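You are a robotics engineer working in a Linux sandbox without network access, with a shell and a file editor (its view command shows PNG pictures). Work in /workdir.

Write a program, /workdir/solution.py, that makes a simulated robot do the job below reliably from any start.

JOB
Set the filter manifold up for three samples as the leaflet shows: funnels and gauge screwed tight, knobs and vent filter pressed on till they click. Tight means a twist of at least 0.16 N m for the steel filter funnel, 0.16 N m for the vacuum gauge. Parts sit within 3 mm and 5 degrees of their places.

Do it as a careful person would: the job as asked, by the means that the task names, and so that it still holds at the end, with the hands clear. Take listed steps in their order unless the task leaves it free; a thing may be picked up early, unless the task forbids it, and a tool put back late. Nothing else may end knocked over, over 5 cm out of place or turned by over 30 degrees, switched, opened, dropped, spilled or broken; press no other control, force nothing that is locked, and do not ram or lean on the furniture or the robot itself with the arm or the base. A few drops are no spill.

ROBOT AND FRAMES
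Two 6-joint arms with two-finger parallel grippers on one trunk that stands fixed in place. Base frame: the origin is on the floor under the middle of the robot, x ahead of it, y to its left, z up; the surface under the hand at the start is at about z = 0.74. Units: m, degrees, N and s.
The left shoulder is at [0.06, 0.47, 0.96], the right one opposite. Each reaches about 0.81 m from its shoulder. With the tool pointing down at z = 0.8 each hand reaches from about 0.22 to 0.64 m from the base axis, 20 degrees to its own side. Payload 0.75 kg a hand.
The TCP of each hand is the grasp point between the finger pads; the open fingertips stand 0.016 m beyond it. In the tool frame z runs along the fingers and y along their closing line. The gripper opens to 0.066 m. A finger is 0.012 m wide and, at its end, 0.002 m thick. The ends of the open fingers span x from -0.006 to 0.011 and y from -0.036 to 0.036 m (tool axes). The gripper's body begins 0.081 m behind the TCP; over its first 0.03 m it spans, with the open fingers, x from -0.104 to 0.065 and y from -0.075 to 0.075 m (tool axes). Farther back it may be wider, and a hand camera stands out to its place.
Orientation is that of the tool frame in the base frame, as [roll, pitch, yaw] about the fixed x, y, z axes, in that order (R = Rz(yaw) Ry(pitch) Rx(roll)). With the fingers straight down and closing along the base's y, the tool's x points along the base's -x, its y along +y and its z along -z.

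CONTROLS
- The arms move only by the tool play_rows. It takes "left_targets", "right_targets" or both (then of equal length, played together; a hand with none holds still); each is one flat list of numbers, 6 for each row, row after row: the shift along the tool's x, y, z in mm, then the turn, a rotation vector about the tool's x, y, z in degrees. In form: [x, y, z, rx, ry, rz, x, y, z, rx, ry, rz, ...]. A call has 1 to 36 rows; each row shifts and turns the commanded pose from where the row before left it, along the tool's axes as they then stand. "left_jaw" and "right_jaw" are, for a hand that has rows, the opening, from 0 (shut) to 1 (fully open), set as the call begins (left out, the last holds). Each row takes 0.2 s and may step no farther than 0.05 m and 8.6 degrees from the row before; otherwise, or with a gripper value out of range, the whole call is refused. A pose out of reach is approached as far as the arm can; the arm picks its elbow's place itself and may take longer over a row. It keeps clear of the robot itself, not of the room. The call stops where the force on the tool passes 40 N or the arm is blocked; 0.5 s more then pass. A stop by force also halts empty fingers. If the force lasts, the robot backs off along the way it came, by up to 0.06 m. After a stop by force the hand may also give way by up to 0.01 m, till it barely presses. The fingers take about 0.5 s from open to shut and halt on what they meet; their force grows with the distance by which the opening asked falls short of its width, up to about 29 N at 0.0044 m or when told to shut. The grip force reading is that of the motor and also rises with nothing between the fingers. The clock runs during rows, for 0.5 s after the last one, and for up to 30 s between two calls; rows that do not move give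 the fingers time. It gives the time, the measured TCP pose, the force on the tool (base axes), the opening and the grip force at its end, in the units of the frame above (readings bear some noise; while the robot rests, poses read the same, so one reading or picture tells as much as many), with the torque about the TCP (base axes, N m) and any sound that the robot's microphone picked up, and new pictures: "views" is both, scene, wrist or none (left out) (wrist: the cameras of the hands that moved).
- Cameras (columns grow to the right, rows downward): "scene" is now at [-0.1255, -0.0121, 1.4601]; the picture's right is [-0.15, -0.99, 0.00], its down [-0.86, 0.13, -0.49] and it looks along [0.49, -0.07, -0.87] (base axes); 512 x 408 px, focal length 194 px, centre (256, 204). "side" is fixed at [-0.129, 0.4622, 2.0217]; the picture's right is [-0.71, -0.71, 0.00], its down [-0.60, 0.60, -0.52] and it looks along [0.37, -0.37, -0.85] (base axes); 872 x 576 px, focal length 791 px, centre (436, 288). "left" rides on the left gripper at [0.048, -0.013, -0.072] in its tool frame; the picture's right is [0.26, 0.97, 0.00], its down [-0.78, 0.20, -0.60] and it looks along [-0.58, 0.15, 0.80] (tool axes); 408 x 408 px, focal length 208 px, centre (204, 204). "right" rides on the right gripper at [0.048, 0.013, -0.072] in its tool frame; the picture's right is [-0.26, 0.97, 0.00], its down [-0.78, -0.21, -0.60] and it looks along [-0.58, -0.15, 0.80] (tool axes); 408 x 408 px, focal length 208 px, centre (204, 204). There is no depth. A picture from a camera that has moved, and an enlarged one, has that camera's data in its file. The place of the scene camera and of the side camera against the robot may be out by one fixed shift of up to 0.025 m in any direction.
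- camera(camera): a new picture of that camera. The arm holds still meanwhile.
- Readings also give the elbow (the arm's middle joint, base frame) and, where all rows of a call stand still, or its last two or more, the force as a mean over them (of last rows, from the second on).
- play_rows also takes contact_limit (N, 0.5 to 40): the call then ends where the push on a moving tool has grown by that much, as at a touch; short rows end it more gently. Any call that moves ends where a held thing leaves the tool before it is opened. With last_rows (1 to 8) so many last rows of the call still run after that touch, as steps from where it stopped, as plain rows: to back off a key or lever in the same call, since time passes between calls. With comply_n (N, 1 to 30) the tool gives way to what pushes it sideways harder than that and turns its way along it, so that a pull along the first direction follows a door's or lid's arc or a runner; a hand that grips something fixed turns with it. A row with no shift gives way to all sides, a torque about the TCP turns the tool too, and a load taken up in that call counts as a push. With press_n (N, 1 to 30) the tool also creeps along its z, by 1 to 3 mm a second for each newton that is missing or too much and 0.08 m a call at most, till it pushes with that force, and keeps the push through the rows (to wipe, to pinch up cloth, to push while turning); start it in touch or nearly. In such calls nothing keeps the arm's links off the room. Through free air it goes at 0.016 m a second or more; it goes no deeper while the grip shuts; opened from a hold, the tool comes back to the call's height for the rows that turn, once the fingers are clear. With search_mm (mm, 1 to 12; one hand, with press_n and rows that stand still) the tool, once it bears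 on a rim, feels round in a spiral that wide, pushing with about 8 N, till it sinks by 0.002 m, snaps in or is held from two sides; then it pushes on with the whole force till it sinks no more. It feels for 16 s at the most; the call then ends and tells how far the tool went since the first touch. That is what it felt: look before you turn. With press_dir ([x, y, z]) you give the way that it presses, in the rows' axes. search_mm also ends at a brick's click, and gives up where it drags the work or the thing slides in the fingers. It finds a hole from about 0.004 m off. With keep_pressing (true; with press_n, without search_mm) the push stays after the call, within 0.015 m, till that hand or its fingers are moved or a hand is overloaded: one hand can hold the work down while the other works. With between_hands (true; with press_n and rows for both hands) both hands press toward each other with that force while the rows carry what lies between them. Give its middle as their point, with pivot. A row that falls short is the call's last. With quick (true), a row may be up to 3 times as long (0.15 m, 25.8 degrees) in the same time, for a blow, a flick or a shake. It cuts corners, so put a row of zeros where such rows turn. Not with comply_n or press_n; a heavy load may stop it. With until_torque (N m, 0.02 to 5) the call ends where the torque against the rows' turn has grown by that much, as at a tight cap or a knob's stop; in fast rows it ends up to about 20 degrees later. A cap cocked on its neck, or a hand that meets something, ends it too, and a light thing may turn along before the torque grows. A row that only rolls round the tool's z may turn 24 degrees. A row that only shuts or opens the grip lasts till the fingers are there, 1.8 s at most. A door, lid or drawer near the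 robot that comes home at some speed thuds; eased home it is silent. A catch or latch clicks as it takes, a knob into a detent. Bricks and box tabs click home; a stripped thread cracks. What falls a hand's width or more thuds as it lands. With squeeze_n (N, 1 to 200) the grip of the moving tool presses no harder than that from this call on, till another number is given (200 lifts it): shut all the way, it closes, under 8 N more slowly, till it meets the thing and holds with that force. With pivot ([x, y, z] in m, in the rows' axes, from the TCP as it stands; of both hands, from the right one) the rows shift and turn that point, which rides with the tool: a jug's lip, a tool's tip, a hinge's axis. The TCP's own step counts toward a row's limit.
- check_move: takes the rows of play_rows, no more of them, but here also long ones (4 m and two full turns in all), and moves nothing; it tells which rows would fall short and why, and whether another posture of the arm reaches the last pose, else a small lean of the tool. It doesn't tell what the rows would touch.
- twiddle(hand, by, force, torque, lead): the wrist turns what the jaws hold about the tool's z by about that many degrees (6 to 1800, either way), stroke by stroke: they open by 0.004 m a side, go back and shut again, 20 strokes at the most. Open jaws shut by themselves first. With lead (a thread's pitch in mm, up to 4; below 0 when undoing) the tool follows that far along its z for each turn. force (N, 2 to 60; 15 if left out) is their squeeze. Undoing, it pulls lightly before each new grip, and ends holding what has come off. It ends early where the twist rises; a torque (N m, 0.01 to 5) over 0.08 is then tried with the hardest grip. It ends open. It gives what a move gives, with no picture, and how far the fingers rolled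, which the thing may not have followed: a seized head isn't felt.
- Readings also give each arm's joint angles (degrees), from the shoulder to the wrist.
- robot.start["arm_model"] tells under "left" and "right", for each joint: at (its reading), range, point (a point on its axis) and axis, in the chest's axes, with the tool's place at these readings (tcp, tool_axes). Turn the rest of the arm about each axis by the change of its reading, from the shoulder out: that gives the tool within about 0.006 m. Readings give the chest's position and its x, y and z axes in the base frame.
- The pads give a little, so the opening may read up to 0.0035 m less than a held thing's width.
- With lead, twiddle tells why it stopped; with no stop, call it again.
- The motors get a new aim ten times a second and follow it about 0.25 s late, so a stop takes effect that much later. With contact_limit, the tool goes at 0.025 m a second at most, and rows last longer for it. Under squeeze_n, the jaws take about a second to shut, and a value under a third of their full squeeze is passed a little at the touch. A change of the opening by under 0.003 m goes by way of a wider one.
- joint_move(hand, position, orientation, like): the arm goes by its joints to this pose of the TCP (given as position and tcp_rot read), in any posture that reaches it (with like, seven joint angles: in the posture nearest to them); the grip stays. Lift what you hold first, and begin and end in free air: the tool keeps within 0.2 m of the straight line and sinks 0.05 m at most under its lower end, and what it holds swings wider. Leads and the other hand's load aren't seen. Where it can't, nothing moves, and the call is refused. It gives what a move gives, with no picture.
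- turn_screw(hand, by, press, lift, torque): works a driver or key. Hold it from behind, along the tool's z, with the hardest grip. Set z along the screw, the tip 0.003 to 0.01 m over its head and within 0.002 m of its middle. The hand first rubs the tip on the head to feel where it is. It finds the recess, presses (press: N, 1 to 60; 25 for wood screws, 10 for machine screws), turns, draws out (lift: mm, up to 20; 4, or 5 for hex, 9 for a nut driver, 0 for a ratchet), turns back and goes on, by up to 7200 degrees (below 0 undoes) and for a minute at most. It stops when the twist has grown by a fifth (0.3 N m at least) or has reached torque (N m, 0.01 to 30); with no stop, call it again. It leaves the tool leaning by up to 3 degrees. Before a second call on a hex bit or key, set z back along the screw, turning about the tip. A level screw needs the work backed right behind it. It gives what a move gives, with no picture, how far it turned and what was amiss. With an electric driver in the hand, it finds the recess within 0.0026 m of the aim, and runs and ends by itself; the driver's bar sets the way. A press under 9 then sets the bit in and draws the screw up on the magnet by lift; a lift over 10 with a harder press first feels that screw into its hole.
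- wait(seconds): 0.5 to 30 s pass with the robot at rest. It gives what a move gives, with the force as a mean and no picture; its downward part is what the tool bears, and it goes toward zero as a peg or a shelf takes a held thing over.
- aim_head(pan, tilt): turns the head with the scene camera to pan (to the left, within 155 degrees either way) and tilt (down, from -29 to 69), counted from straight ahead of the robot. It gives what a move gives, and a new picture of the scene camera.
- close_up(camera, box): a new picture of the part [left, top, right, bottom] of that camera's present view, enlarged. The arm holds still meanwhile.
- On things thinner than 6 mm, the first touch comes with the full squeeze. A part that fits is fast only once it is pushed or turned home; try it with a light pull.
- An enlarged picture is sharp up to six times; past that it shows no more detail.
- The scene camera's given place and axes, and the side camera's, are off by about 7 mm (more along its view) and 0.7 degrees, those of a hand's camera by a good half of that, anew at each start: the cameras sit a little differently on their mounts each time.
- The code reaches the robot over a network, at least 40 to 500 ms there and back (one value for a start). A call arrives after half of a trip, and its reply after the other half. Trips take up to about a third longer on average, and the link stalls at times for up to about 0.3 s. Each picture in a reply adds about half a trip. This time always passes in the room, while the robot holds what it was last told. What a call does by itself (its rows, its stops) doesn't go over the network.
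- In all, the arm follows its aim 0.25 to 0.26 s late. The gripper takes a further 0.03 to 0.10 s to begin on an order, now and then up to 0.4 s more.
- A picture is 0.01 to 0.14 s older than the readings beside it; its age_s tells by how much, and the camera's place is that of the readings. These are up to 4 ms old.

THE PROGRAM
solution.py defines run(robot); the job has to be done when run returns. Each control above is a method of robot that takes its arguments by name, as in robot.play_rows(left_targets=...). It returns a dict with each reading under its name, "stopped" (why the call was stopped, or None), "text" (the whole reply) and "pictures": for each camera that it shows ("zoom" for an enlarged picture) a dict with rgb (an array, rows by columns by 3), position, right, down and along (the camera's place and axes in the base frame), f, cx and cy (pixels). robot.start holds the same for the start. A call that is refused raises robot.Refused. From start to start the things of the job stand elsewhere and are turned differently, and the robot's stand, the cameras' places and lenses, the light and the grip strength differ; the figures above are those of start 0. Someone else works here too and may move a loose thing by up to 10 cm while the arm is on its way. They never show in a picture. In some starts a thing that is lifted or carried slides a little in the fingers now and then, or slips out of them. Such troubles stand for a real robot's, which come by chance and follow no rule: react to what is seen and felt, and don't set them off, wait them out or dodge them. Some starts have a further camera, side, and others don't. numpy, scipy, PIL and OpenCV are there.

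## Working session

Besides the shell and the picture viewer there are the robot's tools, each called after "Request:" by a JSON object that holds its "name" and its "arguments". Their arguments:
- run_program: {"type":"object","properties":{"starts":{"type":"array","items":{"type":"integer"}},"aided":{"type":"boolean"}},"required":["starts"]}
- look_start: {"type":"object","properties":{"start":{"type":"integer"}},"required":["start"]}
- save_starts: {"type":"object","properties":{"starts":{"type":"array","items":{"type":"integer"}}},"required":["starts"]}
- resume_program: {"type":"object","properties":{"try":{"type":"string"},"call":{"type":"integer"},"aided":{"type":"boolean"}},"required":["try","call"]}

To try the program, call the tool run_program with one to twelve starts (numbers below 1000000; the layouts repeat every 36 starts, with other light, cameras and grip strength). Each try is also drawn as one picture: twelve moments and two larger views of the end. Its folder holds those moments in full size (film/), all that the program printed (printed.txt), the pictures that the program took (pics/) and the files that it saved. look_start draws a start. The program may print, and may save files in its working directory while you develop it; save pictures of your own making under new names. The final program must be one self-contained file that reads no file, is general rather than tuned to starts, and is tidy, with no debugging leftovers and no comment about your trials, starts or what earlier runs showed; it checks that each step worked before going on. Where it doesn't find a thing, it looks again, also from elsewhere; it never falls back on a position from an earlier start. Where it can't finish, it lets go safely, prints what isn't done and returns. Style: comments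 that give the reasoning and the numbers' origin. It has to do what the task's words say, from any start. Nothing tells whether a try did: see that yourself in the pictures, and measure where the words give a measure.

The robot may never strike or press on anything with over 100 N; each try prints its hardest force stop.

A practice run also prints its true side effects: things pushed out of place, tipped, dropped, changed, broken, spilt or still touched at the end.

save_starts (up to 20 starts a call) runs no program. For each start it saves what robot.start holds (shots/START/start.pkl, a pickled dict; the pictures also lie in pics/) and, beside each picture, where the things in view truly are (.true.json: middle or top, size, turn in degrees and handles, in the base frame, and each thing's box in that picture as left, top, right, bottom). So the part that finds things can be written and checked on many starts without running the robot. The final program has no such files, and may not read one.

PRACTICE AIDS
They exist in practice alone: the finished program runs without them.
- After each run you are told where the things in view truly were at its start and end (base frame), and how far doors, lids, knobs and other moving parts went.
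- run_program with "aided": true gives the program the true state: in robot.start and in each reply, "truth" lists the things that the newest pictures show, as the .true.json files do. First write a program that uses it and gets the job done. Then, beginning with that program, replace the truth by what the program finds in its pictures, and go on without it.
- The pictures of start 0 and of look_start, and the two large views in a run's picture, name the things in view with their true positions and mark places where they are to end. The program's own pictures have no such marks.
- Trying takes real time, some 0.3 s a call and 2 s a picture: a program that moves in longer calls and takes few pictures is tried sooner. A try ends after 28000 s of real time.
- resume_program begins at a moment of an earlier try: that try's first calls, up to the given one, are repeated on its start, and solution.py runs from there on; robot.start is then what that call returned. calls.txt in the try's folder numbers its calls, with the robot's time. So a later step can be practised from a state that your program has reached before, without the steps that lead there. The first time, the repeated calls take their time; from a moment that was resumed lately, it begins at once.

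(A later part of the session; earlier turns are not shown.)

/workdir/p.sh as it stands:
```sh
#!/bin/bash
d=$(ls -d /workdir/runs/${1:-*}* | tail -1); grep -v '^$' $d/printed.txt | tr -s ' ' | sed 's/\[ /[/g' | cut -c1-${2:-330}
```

```bash
cd /workdir; ./p.sh
```

```text
 #11 fit find_camera sh 0.95 n 487 sur 2.2 [-0.2 -3.3 -3.9 0.1 -0. -0.5]
 #11 fit sight_manifold sh 0.65 n 504 sur 1.7 [8.1 -21.8 -2.1 1.2 -1.5 -1.1]
 #14 fit find_camera sh 0.83 n 524 sur 3.7 [6. -5.4 -8. -0.3 0.2 -0.3]
 #14 fit sight_manifold sh 0.64 n 531 sur 1.9 [17.3 -5.8 8.1 0.3 -4. 4.3]
[('seal ring', [0.295, -0.434]), ('seal ring', [0.35, -0.711]), ('seal ring', [0.48, -0.524]), ('valve knob', [0.269, -0.545]), ('membrane holder', [0.389, 0.099]), ('valve knob', [0.444, -0.677]), ('valve knob', [0.317, -0.352]), ('filter support', [0.264, 0.234]), ('vent filter', [0.254, -0.233]), ('filter support', [0.471, 0.
[-4.06 26.26 -0.49] [0.22 -0.09 0.18 -1.89 -0.16 -0.42]
[2.65 13.95 0.49] [-0.1 0.29 0.16 2.42 2.92 3.1 ]
 #16 fit sight_part knob sh 0.69 n 50 sur 2.0 [7.5 -2.6 1.5 -0.2 -0.5 0. ]
 #18 fit sight_part knob sh 0.68 n 66 sur 1.2 [0.2 -0.5 -0.8 -0.1 -0.3 0. ]
#20 t=60 picked [277.87 -546.57 759.86] w 22.3 g 29 F [2.1, -0.5, 5.2] M [0.04, 0.13, 0.02] e [0.37 0.1 0.07 -0.46 -0.15 0.35]
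[4.45 0. 20.41 0.37 -180. 0.28]
 #22 fit sight_load knob sh 0.72 n 52 sur 1.5 [1.4 -0.2 -1. -0.7 -3. 0. ]
 #22 fit sight_manifold sh 0.72 n 445 sur 1.8 [-0.6 -2.2 -0. -0.5 0.1 0.1]
 #24 fit sight_load knob sh 0.76 n 55 sur 0.7 [0.1 -0.1 -0.7 0. 0.9 0. ]
 #24 fit sight_manifold sh 0.71 n 415 sur 0.8 [-0. -0.3 0.4 -0.1 0.1 -0. ]
#25 t=70 hover off [0.59 -0.87 11.39] lean 0.2 w 22.3 g 29 F [-1.0, 0.3, 0.9] M [-0.01, 0.03, 0.04] e [-0.11 0.6 -0.08 0. 0.24 -0.15]
 TRUE green membrane holder [0.4, 0.077, 0.745] tilt 0 yaw 55.0 [0.74, 0.751]
#27 t=72 in off [0.48 -0.55 -0.14] lean 0.2 w 22.3 g 29 F [0.3, -0.9, 3.6] M [-0.04, 0.03, 0.01] e [-0.17 0.26 0.05 0.06 0.3 -0.22]
 TRUE green membrane holder [0.4, 0.077, 0.745] tilt 0 yaw 55.0 [0.74, 0.751]
#30 t=75 press 4 off [0.33 -0.13 -0.66] lean 0.1 w 22.3 g 29 F [-0.6, -0.7, 3.1] M [0.01, -0.07, 0.06] e [-0.07 0.35 -0.02 -0.06 0.27 -0.15]
#31 t=77 press 8 off [0.27 -0.01 -0.88] lean 0.2 w 22.3 g 29 F [-1.8, -2.7, 9.1] M [-0.02, -0.01, 0.08] e [-0.05 0.32 0.09 -0.06 0.09 -0.13]
#32 t=79 press 14 off [0.37 0.09 -1.08] lean 0.2 w 22.3 g 29 F [-4.6, -5.0, 13.7] M [-0.09, 0.12, 0.05] e [-0.05 0.36 0.05 -0.06 0.08 -0.13]
#33 t=81 press 22 off [0.47 0.09 -1.18] lean 0.2 w 22.3 g 29 F [-7.0, -8.2, 22.0] M [-0.11, 0.2, 0.04] e [-0.06 0.38 0.04 -0.06 0.08 -0.14]
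#34 t=83 press 30 off [0.51 -0.04 -11.23] lean 0.0 w 21.6 g 28 F [-10.0, -12.3, 27.8] M [-0.25, 0.32, 0.09] e [-0.06 1.59 0.04 -0.08 -0.93 -0.03]
 TRUE green membrane holder [0.4, 0.077, 0.745] tilt 0 yaw 55.0 [0.74, 0.751]
#37 t=84 relax off [0.07 -0.09 -10.81] lean 0.1 w 21.6 g 29 F [-1.4, -1.8, 1.9] M [0.05, -0.23, -0.02] e [0.15 1.15 0.5 -0.15 0.11 0.07]
 #40 fit sight_manifold sh 0.67 n 698 sur 0.8 [0. -0.1 0.3 -0.1 -0.1 -0.1]
 TRUE green membrane holder [0.4, 0.077, 0.745] tilt 0 yaw 55.0 [0.74, 0.751]
SAVED k0 at call 41
 #43 fit sight_part knob sh 0.68 n 48 sur 2.1 [6.1 2.5 1.8 -0.1 -0.4 -0. ]
 #45 fit sight_part knob sh 0.67 n 66 sur 1.9 [0.3 -0.3 -1.1 -0. -0.3 -0. ]
#47 t=102 picked [454.85 -678.82 760.65] w 22.3 g 29 F [1.1, 0.8, 1.0] M [0.04, 0.06, -0.05] e [0.17 0.82 0.36 -0.08 -0.33 0.04]
[4.67 0. 20.79 -0.02 179.81 0.37]
 #50 fit sight_load knob sh 0.87 n 67 sur 1.2 [-0.9 -0.2 -1. 0.2 -1.1 0. ]
 #50 fit sight_manifold sh 0.66 n 311 sur 2.2 [0.6 -0.3 -1. -0.4 0.4 0. ]
 #52 fit sight_load knob sh 0.93 n 69 sur 0.2 [0.1 0. 0. 0.1 -0.3 -0. ]
 #52 fit sight_manifold sh 0.60 n 274 sur 1.1 [-0.2 -0.3 0. -0. 0.2 0. ]
#53 t=115 hover off [0.18 0.26 12.19] lean 0.2 w 22.3 g 29 F [-2.9, -2.2, 0.2] M [0.07, 0.02, -0.02] e [-0.2 0.58 0.72 -0.03 0.07 -0.03]
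 TRUE yellow valve knob [0.379, -0.199, 0.801] tilt 2 yaw -124.0 [0.791, 0.81]
 #55 t=117 play_rows: None heard: snap
#55 t=117 in off [0.15 -0.18 0.32] lean 0.2 w 22.3 g 29 F [-1.3, -1.5, 5.7] M [0.06, 0.07, -0.02] e [0.13 0.31 -0.25 -0.27 0.59 0.23]
 TRUE yellow valve knob [0.379, -0.2, 0.789] tilt 2 yaw -124.0 [0.78, 0.799]
#58 t=119 press 4 off [0.15 -0.28 0.32] lean 0.2 w 22.3 g 29 F [0.3, 0.5, 4.9] M [0.07, 0.02, -0.02] e [0.12 0.3 -0.23 -0.27 0.58 0.22]
#59 t=121 press 8 off [0.29 -0.38 0.19] lean 0.1 w 22.3 g 28 F [-1.0, 0.1, 7.9] M [0.1, 0.01, 0.0] e [0.1 0.27 -0.14 -0.31 0.42 0.23]
#60 t=124 press 14 off [0.38 -0.39 0.1 ] lean 0.1 w 22.3 g 29 F [-3.8, -2.2, 13.0] M [-0.05, 0.1, -0.03] e [0.1 0.3 -0.16 -0.31 0.43 0.33]
#61 t=126 press 22 off [0.63 -0.38 -0.13] lean 0.1 w 22.3 g 29 F [-5.9, -4.2, 21.2] M [-0.18, 0.13, -0.07] e [0.08 0.3 -0.11 -0.35 0.27 0.35]
#62 t=128 press 30 off [0.74 -0.57 -0.23] lean 0.1 w 22.3 g 29 F [-11.6, -8.2, 31.9] M [-0.31, 0.21, -0.07] e [0.05 0.3 -0.08 -0.34 0.24 0.21]
 TRUE yellow valve knob [0.379, -0.2, 0.789] tilt 0 yaw -124.0 [0.78, 0.798]
#65 t=129 relax off [-0.04 -0.62 0.39] lean 0.1 w 22.3 g 29 F [-1.4, -0.2, -1.7] M [0.21, -0.18, 0.03] e [-0.05 1.01 0.42 0.07 0.1 -0.06]
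 #68 fit sight_manifold sh 0.64 n 424 sur 1.3 [0.1 -0.3 0. -0.3 0. 0. ]
 TRUE yellow valve knob [0.379, -0.2, 0.789] tilt 0 yaw -124.0 [0.78, 0.798]
SAVED k1 at call 69
 #71 fit sight_part knob sh 0.65 n 48 sur 0.6 [2.1 -0.7 -0.1 -0.1 -0.1 0. ]
 #73 fit sight_part knob sh 0.75 n 73 sur 1.9 [0.5 -0.5 -1.2 -0.3 -0.1 0. ]
#75 t=147 picked [323.25 -354.29 760.1 ] w 22.3 g 29 F [-1.9, -0.7, 1.4] M [-0.03, 0.0, -0.01] e [0.16 0.45 0.28 -0.13 0.45 0.38]
[4.55 0. 20.24 -0.27 -179.86 -0.01]
 #77 fit sight_load knob sh 0.87 n 62 sur 2.2 [1. -0. -3.3 -0.2 -1.8 -0. ]
 #77 fit sight_manifold sh 0.74 n 286 sur 1.9 [-0.3 0.9 0.5 -0. 0.4 -0.3]
 #79 fit sight_load knob sh 0.93 n 67 sur 0.2 [-0. 0. 0.2 0.1 -0.2 -0. ]
 #79 fit sight_manifold sh 0.74 n 252 sur 1.2 [-0.5 -0.1 0.4 -0. 0.1 0. ]
#80 t=158 hover off [-0.68 0.03 11.04] lean 0.1 w 22.3 g 29 F [-2.8, -0.9, 0.4] M [-0.03, 0.04, 0.01] e [-0.29 0.45 0.86 0.22 -0.04 -0.59]
 TRUE yellow valve knob [0.379, -0.294, 0.799] tilt 2 yaw -3.0 [0.79, 0.809]
 #82 t=159 play_rows: None heard: snap
#82 t=159 in off [0.11 -0.45 0.94] lean 0.4 w 22.3 g 29 F [-3.0, -1.9, 9.1] M [0.02, 0.04, -0.01] e [0.15 0.05 -0.22 -0.23 0.79 0.18]
 TRUE yellow valve knob [0.379, -0.295, 0.789] tilt 2 yaw -3.0 [0.78, 0.799]
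#85 t=162 press 4 off [-0.01 -0.5 0.86] lean 0.5 w 22.3 g 29 F [-2.2, -1.8, 8.9] M [-0.02, 0.11, 0.03] e [0.19 0.09 -0.27 -0.3 0.89 0.27]
#86 t=164 press 8 off [-0.12 -0.59 0.96] lean 0.5 w 22.3 g 29 F [-1.8, -1.3, 8.6] M [0.03, 0.0, 0.05] e [0.19 0.06 -0.24 -0.3 0.89 0.27]
#87 t=166 press 14 off [0.03 -0.65 0.85] lean 0.5 w 22.3 g 29 F [-3.0, -2.0, 13.7] M [-0.04, 0.07, 0.03] e [0.22 0.07 -0.21 -0.44 0.81 0.4 ]
#88 t=168 press 22 off [0.25 -0.6 0.63] lean 0.4 w 22.3 g 29 F [-6.5, -2.9, 21.5] M [-0.1, 0.09, -0.02] e [0.18 0.08 -0.18 -0.36 0.68 0.31]
#89 t=171 press 30 off [0.89 -0.18 -2.42] lean 0.4 w 22.3 g 29 F [-9.8, -5.2, 31.6] M [-0.25, 0.34, -0.03] e [0.15 0.45 0. -0.31 -0.19 0.29]
 TRUE yellow valve knob [0.379, -0.295, 0.789] tilt 1 yaw -3.0 [0.78, 0.798]
#92 t=172 relax off [0.49 -0.09 -1.92] lean 0.4 w 22.3 g 29 F [-2.1, 0.0, 5.8] M [0.03, -0.05, 0.0] e [-0.06 0.83 0.48 0.1 0.01 -0.24]
 #95 fit sight_manifold sh 0.67 n 496 sur 0.6 [-0.1 -0.1 -0. -0. 0.1 0.1]
 TRUE yellow valve knob [0.379, -0.295, 0.789] tilt 0 yaw -3.0 [0.78, 0.798]
SAVED k2 at call 96
real 191 cpu 32 robot 175.6 calls 96
```

```bash
cd /workdir && ls && wc -l src/*.py dev/*.py && cat build.sh p.sh && cat src/00_head.py src/10_geometry.py src/20_shapes.py
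```

```text
build.sh
dev
p.sh
pics
runs
shots
solution.py
src
start0
v
   15 src/00_head.py
   72 src/10_geometry.py
  110 src/20_shapes.py
  190 src/30_vision.py
   71 src/40_things.py
  120 src/45_finding.py
  221 src/50_arm.py
  104 src/60_bench.py
  116 src/65_plan.py
  106 src/70_job.py
   33 dev/ba.py
   33 dev/base0.py
   56 dev/base1.py
   19 dev/e1.py
   10 dev/e2.py
   20 dev/e3.py
   62 dev/harness.py
   29 dev/lib.py
   14 dev/mont.py
   26 dev/t1.py
   15 dev/t10.py
   23 dev/t11.py
   26 dev/t12.py
   14 dev/t13.py
   17 dev/t14.py
   21 dev/t15.py
   15 dev/t16.py
   30 dev/t2.py
   23 dev/t3.py
   51 dev/t4.py
   29 dev/t5.py
   42 dev/t6.py
   27 dev/t7.py
   35 dev/t8.py
   18 dev/t9.py
 1813 total
#!/bin/bash
# ./build.sh dev/eX.py  -> experiment ; ./build.sh -> final
cd /workdir
if [ -n "$1" ]; then cat src/[0-8]*.py dev/harness.py "$@" > solution.py; else cat src/*.py > solution.py; fi
python -c "import ast;ast.parse(open('solution.py').read())" && (python -m pyflakes solution.py 2>/dev/null; true)
#!/bin/bash
d=$(ls -d /workdir/runs/${1:-*}* | tail -1); grep -v '^$' $d/printed.txt | tr -s ' ' | sed 's/\[ /[/g' | cut -c1-${2:-330}
"""Sets the filter manifold up."""

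from collections import Counter, namedtuple
from functools import cached_property
from itertools import product

import cv2
import numpy as np
from numpy.linalg import norm
from scipy.linalg import block_diag
from scipy.spatial import ConvexHull
from scipy.spatial.distance import cdist
from scipy.spatial.transform import Rotation


# --------------------------------------------------------------------------
# Poses
# --------------------------------------------------------------------------

MM = 0.001
X, Y, Z = np.eye(3)
HERE = np.eye(4)


def turn(axis, degrees):
    return cv2.Rodrigues(np.radians(degrees) * axis)[0]


def pose(position=(0, 0, 0), rotation=None):
    T = np.eye(4)
    T[:3, 3] = position
    if rotation is not None:
        T[:3, :3] = rotation
    return T


def inv(T):
    return pose(-T[:3, :3].T @ T[:3, 3], T[:3, :3].T)


def apply(T, points):
    return np.asarray(points) @ T[:3, :3].T + T[:3, 3]


def to_pose(step):
    """The pose of a step: three shifts (m) and a rotation vector (rad)."""
    return pose(step[:3], Rotation.from_rotvec(step[3:]).as_matrix())


def to_step(T):
    return np.r_[T[:3, 3], Rotation.from_matrix(T[:3, :3]).as_rotvec()]


def raised(T, height):
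    return pose(Z * height) @ T


def unit(v):
    return v / (np.linalg.norm(v, axis=-1, keepdims=True) + 1e-12)


def lean(T):
    """Degrees between the z axis of a pose and that of its frame."""
    return np.degrees(np.arccos(np.clip(T[2, 2], -1, 1)))


def swing(a, b):
    """The least rotation that takes direction a to direction b."""
    axis = np.cross(a, b)
    return turn(unit(axis), np.degrees(np.arctan2(norm(axis), a @ b)))


def carry(T):
    """Maps a small step in the frame T to the same step in T's parent."""
    A = np.zeros((6, 6))
    A[:3, :3] = A[3:, 3:] = T[:3, :3]
    A[:3, 3:] = np.cross(T[:3, 3], T[:3, :3].T).T
    return A


def spread(mm, degrees, about=None):
    """Covariance of a small step, from its deviations along/about the axes."""
    s = np.r_[np.ones(3) * mm * MM, np.ones(3) * np.radians(degrees)]
    A = np.eye(6) if about is None else carry(about)
    return A @ np.diag(s ** 2) @ A.T


# --------------------------------------------------------------------------
# Shapes: what their edges look like from a point, and what they hide
# --------------------------------------------------------------------------

class Turned:
    """A turned body. Its profile and its further circles (bores, steps) are
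    lists of (radius, height) in mm; the profile runs from bottom to top."""

    def __init__(self, profile, circles=(), at=(0, 0, 0), axis=Z, ends=True):
        self.profile = np.array(profile) * MM
        self.circles = np.array((list(profile) if ends else []) + list(circles)) * MM
        self.frame = pose(np.array(at) * MM, swing(Z, axis))
        self.walls = [(a, b) for a, b in zip(self.profile, self.profile[1:]) if b[1] > a[1]]

    def edges(self, eye, gap):
        """Points on the circles and the two flanks, with their directions."""
        eye = apply(inv(self.frame), eye)
        points, ways = [], []
        for r, z in self.circles:
            a = np.linspace(0, 2 * np.pi, max(10, int(2 * np.pi * r / gap)), endpoint=False)
            points.append(np.c_[r * np.cos(a), r * np.sin(a), z + 0 * a])
            ways.append(np.c_[-np.sin(a), np.cos(a), 0 * a])
        for (r0, z0), (r1, z1) in self.walls:
            graze = (r0 + (r1 - r0) * (eye[2] - z0) / (z1 - z0)) / (norm(eye[:2]) + 1e-9)
            if abs(graze) < 0.95:
                for side in (-1, 1):
                    a = np.arctan2(eye[1], eye[0]) + side * np.arccos(graze)
                    out = np.array([np.cos(a), np.sin(a), 0])
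                    p, w = along_line(out * r0 + Z * z0, out * r1 + Z * z1, gap)
                    points.append(p)
                    ways.append(w)
        if not points:
            return np.zeros((0, 3)), np.zeros((0, 3))
        return apply(self.frame, np.vstack(points)), np.vstack(ways) @ self.frame[:3, :3].T

    def hides(self, eye, points, margin):
        """Which sight lines pass through the body, grown by the margin."""
        back = inv(self.frame)
        eye = apply(back, eye)
        d = apply(back, points) - eye
        dz = np.where(abs(d[:, 2]) < 1e-9, 1e-9, d[:, 2])
        hidden = np.zeros(len(d), bool)
        bottom, top = self.profile[0, 1], self.profile[-1, 1]
        for (r0, z0), (r1, z1) in self.walls:
            low = z0 - (margin if z0 == bottom else -0.05 * MM)
            high = z1 + (margin if z1 == top else -0.05 * MM)
            ta, tb = (low - eye[2]) / dz, (high - eye[2]) / dz
            t0, t1 = np.maximum(np.minimum(ta, tb), 0), np.minimum(np.maximum(ta, tb), 1)
            slope = (r1 - r0) / (z1 - z0)
            r = r0 + margin + slope * (eye[2] - z0)
            # Inside the wall's cone, a t^2 + 2 b t + c is below zero.
            a = d[:, 0] ** 2 + d[:, 1] ** 2 - (slope * dz) ** 2
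            b = d[:, :2] @ eye[:2] - r * slope * dz
            c = eye[:2] @ eye[:2] - r * r
            for t in (t0, t1, np.clip(-b / np.maximum(a, 1e-12), t0, t1)):
                hidden |= (t0 < t1) & (a * t * t + 2 * b * t + c < 0)
        return hidden


class Block:
    """The convex hull of some corners (mm); lines names the pairs of corners
    whose edges show well."""

    def __init__(self, corners, lines=()):
        self.corners = np.array(corners) * MM
        self.lines = lines
        self.faces = np.unique(ConvexHull(self.corners).equations.round(6), axis=0)

    def edges(self, eye, gap):
        parts = [along_line(self.corners[i], self.corners[j], gap) for i, j in self.lines]
        parts.append((np.zeros((0, 3)), np.zeros((0, 3))))
        return np.vstack([p for p, _ in parts]), np.vstack([w for _, w in parts])

    def hides(self, eye, points, margin):
        outside = self.faces[:, :3] @ eye + self.faces[:, 3] - margin
        rate = (points - eye) @ self.faces[:, :3].T
        t = -outside / np.where(abs(rate) < 1e-12, 1e-12, rate)
        return np.where(rate < 0, t, 0).max(1, initial=0) < np.where(rate >= 0, t, 1).min(1, initial=1)


def along_line(a, b, gap):
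    n = int(norm(b - a) / gap)
    t = (np.arange(n)[:, None] + 0.5) / max(n, 1)
    return a + t * (b - a), np.tile(unit(b - a), (n, 1))


def hidden_by(things, eye, points, margin):
    """things is a list of (shape, pose); a shape is a list of bodies."""
    hidden = np.zeros(len(points), bool)
    for shape, T in things:
        back = inv(T)
        own_eye, own = apply(back, eye), apply(back, points)
        for body in shape:
            hidden |= body.hides(own_eye, own, margin)
    return hidden


def visible_edges(things, eye, gap):
    points, ways = [], []
    for shape, T in things:
        for body in shape:
            p, w = body.edges(apply(inv(T), eye), gap)
            points.append(apply(T, p))
            ways.append(w @ T[:3, :3].T)
    points, ways = np.vstack(points), np.vstack(ways)
    # Shrunk a little, so that no body hides its own outline.
    seen = ~hidden_by(things, eye, points, -0.15 * MM)
    return points[seen], ways[seen]
```

```bash
cd /workdir && cat src/30_vision.py src/40_things.py
```

```text
# --------------------------------------------------------------------------
# Fitting shapes to the edges in a picture
# --------------------------------------------------------------------------

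# Bounds on red less green and on blue less green, both over the brightness, and
# on the brightness: wide enough for shade, glare and a colour cast.
COLOURS = {
    "yellow": ((-0.12, -1, 70), (0.3, -0.13, 255)),
    "red": ((0.3, -0.2, 60), (1, 0.15, 255)),
    "green": ((-1, -1, 40), (-0.2, -0.1, 255)),
    "white": ((-0.1, -0.12, 150), (0.1, 0.1, 255)),
    "grey": ((-0.1, -0.1, 80), (0.1, 0.09, 235)),
    "black": ((-0.2, -0.12, 0), (0.15, 0.18, 105)),
    "steel": ((-0.3, -0.12, 85), (0.1, 0.19, 255)),
    "table": ((-0.3, 0.17, 45), (-0.02, 0.5, 255)),
}


class View:
    """A picture with its pinhole model and its colour gradients."""

    def __init__(self, picture):
        self.rgb = np.asarray(picture["rgb"])
        self.f = picture["f"]
        # Pixel centres lie half a pixel inside the corner that cx, cy count from.
        self.centre = np.array([picture["cx"], picture["cy"]]) - 0.5
        self.size = np.array(self.rgb.shape[1::-1])
        axes = np.c_[picture["right"], picture["down"], picture["along"]]
        self.told = pose(picture["position"], Rotation.from_matrix(axes).as_matrix())
        # The square root gives edges in the shade as much say as those in the glare.
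        tone = cv2.GaussianBlur(np.sqrt(self.rgb.astype(np.float32) + 10), (0, 0), 0.8)
        self.gx = cv2.Scharr(tone, cv2.CV_32F, 1, 0) / 32
        self.gy = cv2.Scharr(tone, cv2.CV_32F, 0, 1) / 32
        self.power = (self.gx ** 2 + self.gy ** 2).sum(2)
        # Most pixels are on no edge, so the median gradient is the grain.
        self.faint = max(0.2, 2.5 * float(np.sqrt(np.median(self.power))))

    @cached_property
    def colours(self):
        r, g, b = cv2.split(cv2.GaussianBlur(self.rgb.astype(np.float32), (0, 0), 0.7))
        bright = np.maximum(r, np.maximum(g, b)).clip(0, 255)
        shade = np.dstack([(r - g) / (bright + 20), (b - g) / (bright + 20), bright])
        return {name: cv2.inRange(shade, *bounds) / np.float32(255) for name, bounds in COLOURS.items()}

    def project(self, points):
        return points[..., :2] / np.maximum(points[..., 2:], 1e-3) * self.f + self.centre

    def ray(self, pixel):
        return np.r_[(np.asarray(pixel) - self.centre) / self.f, 1]

    def shows(self, pixels, border=2):
        return np.all((pixels > border) & (pixels < self.size - 1 - border), axis=-1)

    def trace(self, T, points, ways):
        """Pixels of edge points at the pose T, and the edges' normals there."""
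        at = self.project(apply(T, points))
        way = unit(self.project(apply(T, points + ways * 1e-4)) - at)
        return at, np.c_[-way[:, 1], way[:, 0]]

    def edge_offsets(self, at, normals, reach):
        """How far along each normal the likeliest edge lies; nan for none."""
        steps = np.arange(-reach - 1, reach + 1.01, 0.5)
        grid = at[:, None] + normals[:, None] * steps[:, None]
        gx, gy = sample(self.gx, grid), sample(self.gy, grid)
        nx, ny = normals[:, 0, None, None], normals[:, 1, None, None]
        across = norm(gx * nx + gy * ny, axis=2)
        along = norm(gy * nx - gx * ny, axis=2)[:, 2:-2]
        mid = across[:, 2:-2]
        peak = ((mid >= across[:, 1:-3]) & (mid > across[:, 3:-1])
                & (mid > self.faint) & (along < 0.6 * mid))
        worth = peak * mid / (mid + 2 * self.faint) * np.exp(-(steps[2:-2] / reach) ** 2)
        i, k = np.arange(len(at)), worth.argmax(1) + 2
        a, b, c = across[i, k - 2], across[i, k], across[i, k + 2]
        fine = np.clip(0.5 * (c - a) / np.maximum(2 * b - a - c, 1e-6), -0.5, 0.5)
        return np.where(peak.any(1), steps[k] + fine, np.nan)

    @cached_property
    def field(self):
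        """Edge directions as doubled angles, so that dark-to-light and
        light-to-dark count alike: polished steel shows both."""
        scale = 1 / (self.power + (2 * self.faint) ** 2)
        field = np.dstack([(self.gx ** 2 - self.gy ** 2).sum(2) * scale,
                           2 * (self.gx * self.gy).sum(2) * scale])
        # Less its surroundings: the broad sheen along a tube is no edge.
        return cv2.GaussianBlur(field, (0, 0), 1.2) - 0.8 * cv2.GaussianBlur(field, (0, 0), 5)

    def shift_scores(self, at, normals, reach):
        """How well the points lie on like edges, for each shift within reach."""
        pad = cv2.split(cv2.copyMakeBorder(self.field, *[reach] * 4, cv2.BORDER_CONSTANT))
        n = 2 * reach + 1
        score = np.zeros((n, n), np.float32)
        inside = self.shows(at)
        for (u, v), (x, y) in zip(np.rint(at[inside]).astype(int), normals[inside].tolist()):
            score += pad[0][v:v + n, u:u + n] * (x * x - y * y)
            score += pad[1][v:v + n, u:u + n] * (2 * x * y)
        return score / len(at)


def sample(image, pixels):
    return cv2.remap(image, pixels.astype(np.float32), None, cv2.INTER_LINEAR,
                     borderMode=cv2.BORDER_REPLICATE)


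def peaks(score, apart, count):
    """The highest local maxima, as ((column, row), value)."""
    rows, cols = np.nonzero(score == cv2.dilate(score, np.ones((2 * apart + 1,) * 2, np.uint8)))
    order = np.argsort(-score[rows, cols])[:count]
    return [(np.array([cols[i], rows[i]]), float(score[rows[i], cols[i]])) for i in order]


# T: the things' frame in the camera's; cov: its covariance in the things'
# frame; share: the part of their visible edges that was found; count: how many
# edge points that is; surprise: deviations between the guess and the fit.
Fit = namedtuple("Fit", "T cov share count surprise")


def outline(view, things, T, screens=(), pixels=3.0):
    """Edge points of the things that the view should show, pixels apart.
    screens are other things, posed in the camera's frame, that may be in the way."""
    eye = inv(T)[:3, 3]
    near = min(norm(apply(P, body.frame[:3, 3]) - eye) if isinstance(body, Turned)
               else norm(apply(P, body.corners[0]) - eye)
               for shape, P in things for body in shape)
    points, ways = visible_edges(things, eye, max(0.5 * MM, pixels * near / view.f))
    ahead = apply(T, points)
    keep = (ahead[:, 2] > 0.015) & view.shows(view.project(ahead))
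    keep[keep] = ~hidden_by(screens, np.zeros(3), ahead[keep], 1.2 * MM)
    return points[keep], ways[keep]


def refine(view, points, ways, T, guess, cov, reaches):
    """Gauss-Newton on the distances to the nearest edges, held by the guess."""
    hold = np.linalg.inv(cov)
    # Neighbouring points err alike, so that a whole outline is worth about 40
    # independent readings of 0.35 px.
    worth = min(1.0, 40 / len(points)) / 0.35 ** 2
    for reach in reaches:
        at, normals = view.trace(T, points, ways)
        miss = view.edge_offsets(at, normals, reach)
        found = np.isfinite(miss)
        miss, p, n = miss[found], points[found], normals[found]
        c = apply(T, p)
        push = np.c_[n, -(n * c[:, :2]).sum(1) / c[:, 2]] * (view.f / c[:, 2:]) @ T[:3, :3]
        J = np.c_[push, np.cross(p, push)]
        off = to_step(inv(guess) @ T)
        step = np.zeros(6)
        for _ in range(4):
            w = worth / (1 + ((miss - J @ step) / (0.4 * reach)) ** 2) ** 2
            info = hold + J.T @ (J * w[:, None])
            step = np.linalg.solve(info, J.T @ (w * miss) - hold @ off)
        T = T @ to_pose(step)
    count = int((abs(miss - J @ step) < 0.8).sum())
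    off = to_step(inv(guess) @ T)
    return Fit(T, np.linalg.inv(info), count / len(points), count, np.sqrt(off @ hold @ off))


def fit(view, things, guess, cov, screens=(), tries=0):
    """The pose near the guess at which the things' edges lie on the picture's.
    With tries, so many poses drawn from the covariance are slid over the picture
    first, and the best of them compete."""
    nothing = Fit(guess, cov, 0.0, 0, 0.0)
    points, ways = outline(view, things, guess, screens, 5.0)
    if len(points) < 8:
        return nothing
    starts = [guess]
    if tries:
        middle = points.mean(0)
        at = view.project(apply(guess, middle))
        J = np.array([view.project(apply(guess @ to_pose(e * 1e-5), middle)) - at
                      for e in np.eye(6)]).T / 1e-5
        scatter = J @ cov @ J.T
        reach = int(np.clip(3 * np.sqrt(scatter.diagonal().max()), 6, 60))
        # A shift in the picture is made by the step that the covariance finds cheapest.
        gain = cov @ J.T @ np.linalg.inv(scatter)
        draws = np.random.default_rng(0).standard_normal((tries, 6)) @ np.linalg.cholesky(cov).T
        draws[0] = 0
        slid = []
        for step in draws - draws @ (gain @ J).T:
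            score = view.shift_scores(*view.trace(guess @ to_pose(step), points, ways), reach)
            slid += [(value, guess @ to_pose(step + gain @ (spot - reach)))
                     for spot, value in peaks(score, 4, 2)]
        starts += [T for _, T in sorted(slid, key=lambda s: -s[0])[:2 + tries // 6]]
    rough = [refine(view, points, ways, T, guess, cov, (6, 5, 4, 3, 2.5)) for T in starts]
    best = max(rough, key=lambda r: r.share - 0.002 * r.surprise ** 2)
    points, ways = outline(view, things, best.T, screens)
    if len(points) < 8:
        return nothing
    return refine(view, points, ways, best.T, guess, cov, (4, 3, 2.5, 2, 2))



# --------------------------------------------------------------------------
# The things of the job. Sizes (mm) are measured on their outlines.
# --------------------------------------------------------------------------

TABLE = 0.74


class Kind:
    """A kind of part, with its origin in the middle of its underside.
    tip: how high the fingertips stand when they hold it; width: the grip there.
    paint: rings (radius, height, colour) by which it is told from the others."""

    def __init__(self, name, profile, circles, tip, width, paint, fixing="laid"):
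        self.name, self.tip, self.width = name, tip * MM, width * MM
        self.paint, self.fixing = paint, fixing
        self.shape = [Turned(profile, circles)]
        self.radius, self.height = np.max(profile, 0) * MM


KNOB = Kind("valve knob", [(11.5, 0), (11.5, 18)], [],
            tip=4, width=24, paint=[(3, 18, "yellow"), (8, 18, "yellow")], fixing="pressed")
GAUGE = Kind("vacuum gauge", [(7, 0), (7, 14.5), (22, 14.5), (22, 31), (19.2, 32)], [],
             tip=9, width=44, paint=[(8, 32, "white"), (16, 32, "white"), (22, 26, "black")], fixing="screwed")
VENT = Kind("vent filter", [(7.6, 0), (7.6, 9.3), (16.1, 9.3), (16.1, 17.3), (3.6, 17.3), (3.6, 25.2)], [],
            tip=8, width=32, paint=[(7, 17.3, "white"), (13, 17.3, "white")], fixing="pressed")
SUPPORT = Kind("filter support", [(22, 0), (22, 9), (18, 9), (18, 12), (16.75, 13)], [],
               tip=1.5, width=44, paint=[(5, 13, "grey"), (14, 13, "grey")])
HOLDER = Kind("membrane holder", [(22, 0), (22, 11)], [(18.6, 11)],
              tip=2.5, width=44, paint=[(20.3, 11, "green"), (9, 11, "white")])
RING = Kind("seal ring", [(17.5, 0), (17.5, 3.9), (22, 3.9), (22, 11)], [(13.7, 11)],
            tip=5, width=44, paint=[(16, 11, "red"), (20, 11, "red")])
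FUNNEL = Kind("funnel", [(28.5, 0), (28.5, 17.3), (28.3, 38.2), (22.4, 43.7), (28, 79), (28, 92)], [(25.1, 92)],
              tip=68, width=56, paint=[(16, 92, "black"), (28.5, 8, "black")], fixing="screwed")
LID = Kind("funnel lid", [(22, 0), (22, 5), (28, 5), (28, 8.3), (7.35, 10.4), (8.3, 24.5), (7.1, 26)], [],
           tip=13, width=16, paint=[(4, 26, "black"), (17, 9.5, "steel")])
KINDS = (KNOB, GAUGE, VENT, SUPPORT, HOLDER, RING, FUNNEL, LID)

# The manifold's origin is on the table under its middle station; its valves
# point to -x and its hose nipple to -y.
STATIONS = (96, 0, -96)
DISC_TOP, VALVE_X, VALVE_TOP, PORT_Y, PORT_TOP = 62.2, -56.5, 36, 164.4, 54.2


def manifold_shape():
    shape = [Turned([(15.2, -189), (15.2, 189)], at=(0, 0, 26.4), axis=Y, ends=False)]
    for y in STATIONS:
        disc = [(24, -14.4), (24, 0), (7, 0)]
        shape += [Turned(disc + [(7, 4.2), (6, 5.2)], disc + [(3.85, 5.2)], (0, y, DISC_TOP), ends=False),
                  Turned([(11.4, -23.3), (11.4, 0), (4, 0), (4, 8.7)], at=(VALVE_X, y, VALVE_TOP)),
                  Turned([(5.7, VALVE_X), (5.7, 0)], at=(0, y, 26.4), axis=X, ends=False)]
    foot = [(-68.7, 0), (-68.7, 11.2), (-22.4, 47.7), (22.4, 47.7), (68.7, 11.2), (68.7, 0)]
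    lines = [(k + i, k + (i + 1) % 6) for k in (0, 6) for i in range(6)] + [(i, i + 6) for i in range(6)]
    for side, peg in ((1, 9.3), (-1, 6.5)):
        shape += [Turned([(10.2, -27.8), (10.2, 0), (3.9, 0), (3.9, peg)], at=(0, side * PORT_Y, PORT_TOP)),
                  Block([(x, side * y, z) for y in (188.8, 204.5) for x, z in foot], lines)]
    return shape


MANIFOLD = manifold_shape()


def fingers(opening):
    """The two wedge-shaped fingers in the tool frame, each with its wider root."""
    wedge = [(9.14, 0, 16.25), (-0.91, 0, 16), (8.86, 2.17, 16.25), (-25.96, 6.8, -55),
             (20.46, 25.52, -40), (20.09, 5.36, -40), (-25.96, 20, -55)]
    root = [(x, y, z) for y in (6.5, 28) for x, z in ((20, -40), (27, -48), (27, -56), (-26, -56))]
    out = Y * (opening / MM / 2 + 0.23)
    return [Block((corners + out) * (1, side, 1), lines) for side in (1, -1)
            for corners, lines in ((wedge, [(0, 1), (1, 3), (2, 4), (0, 5)]), (root, []))]
```

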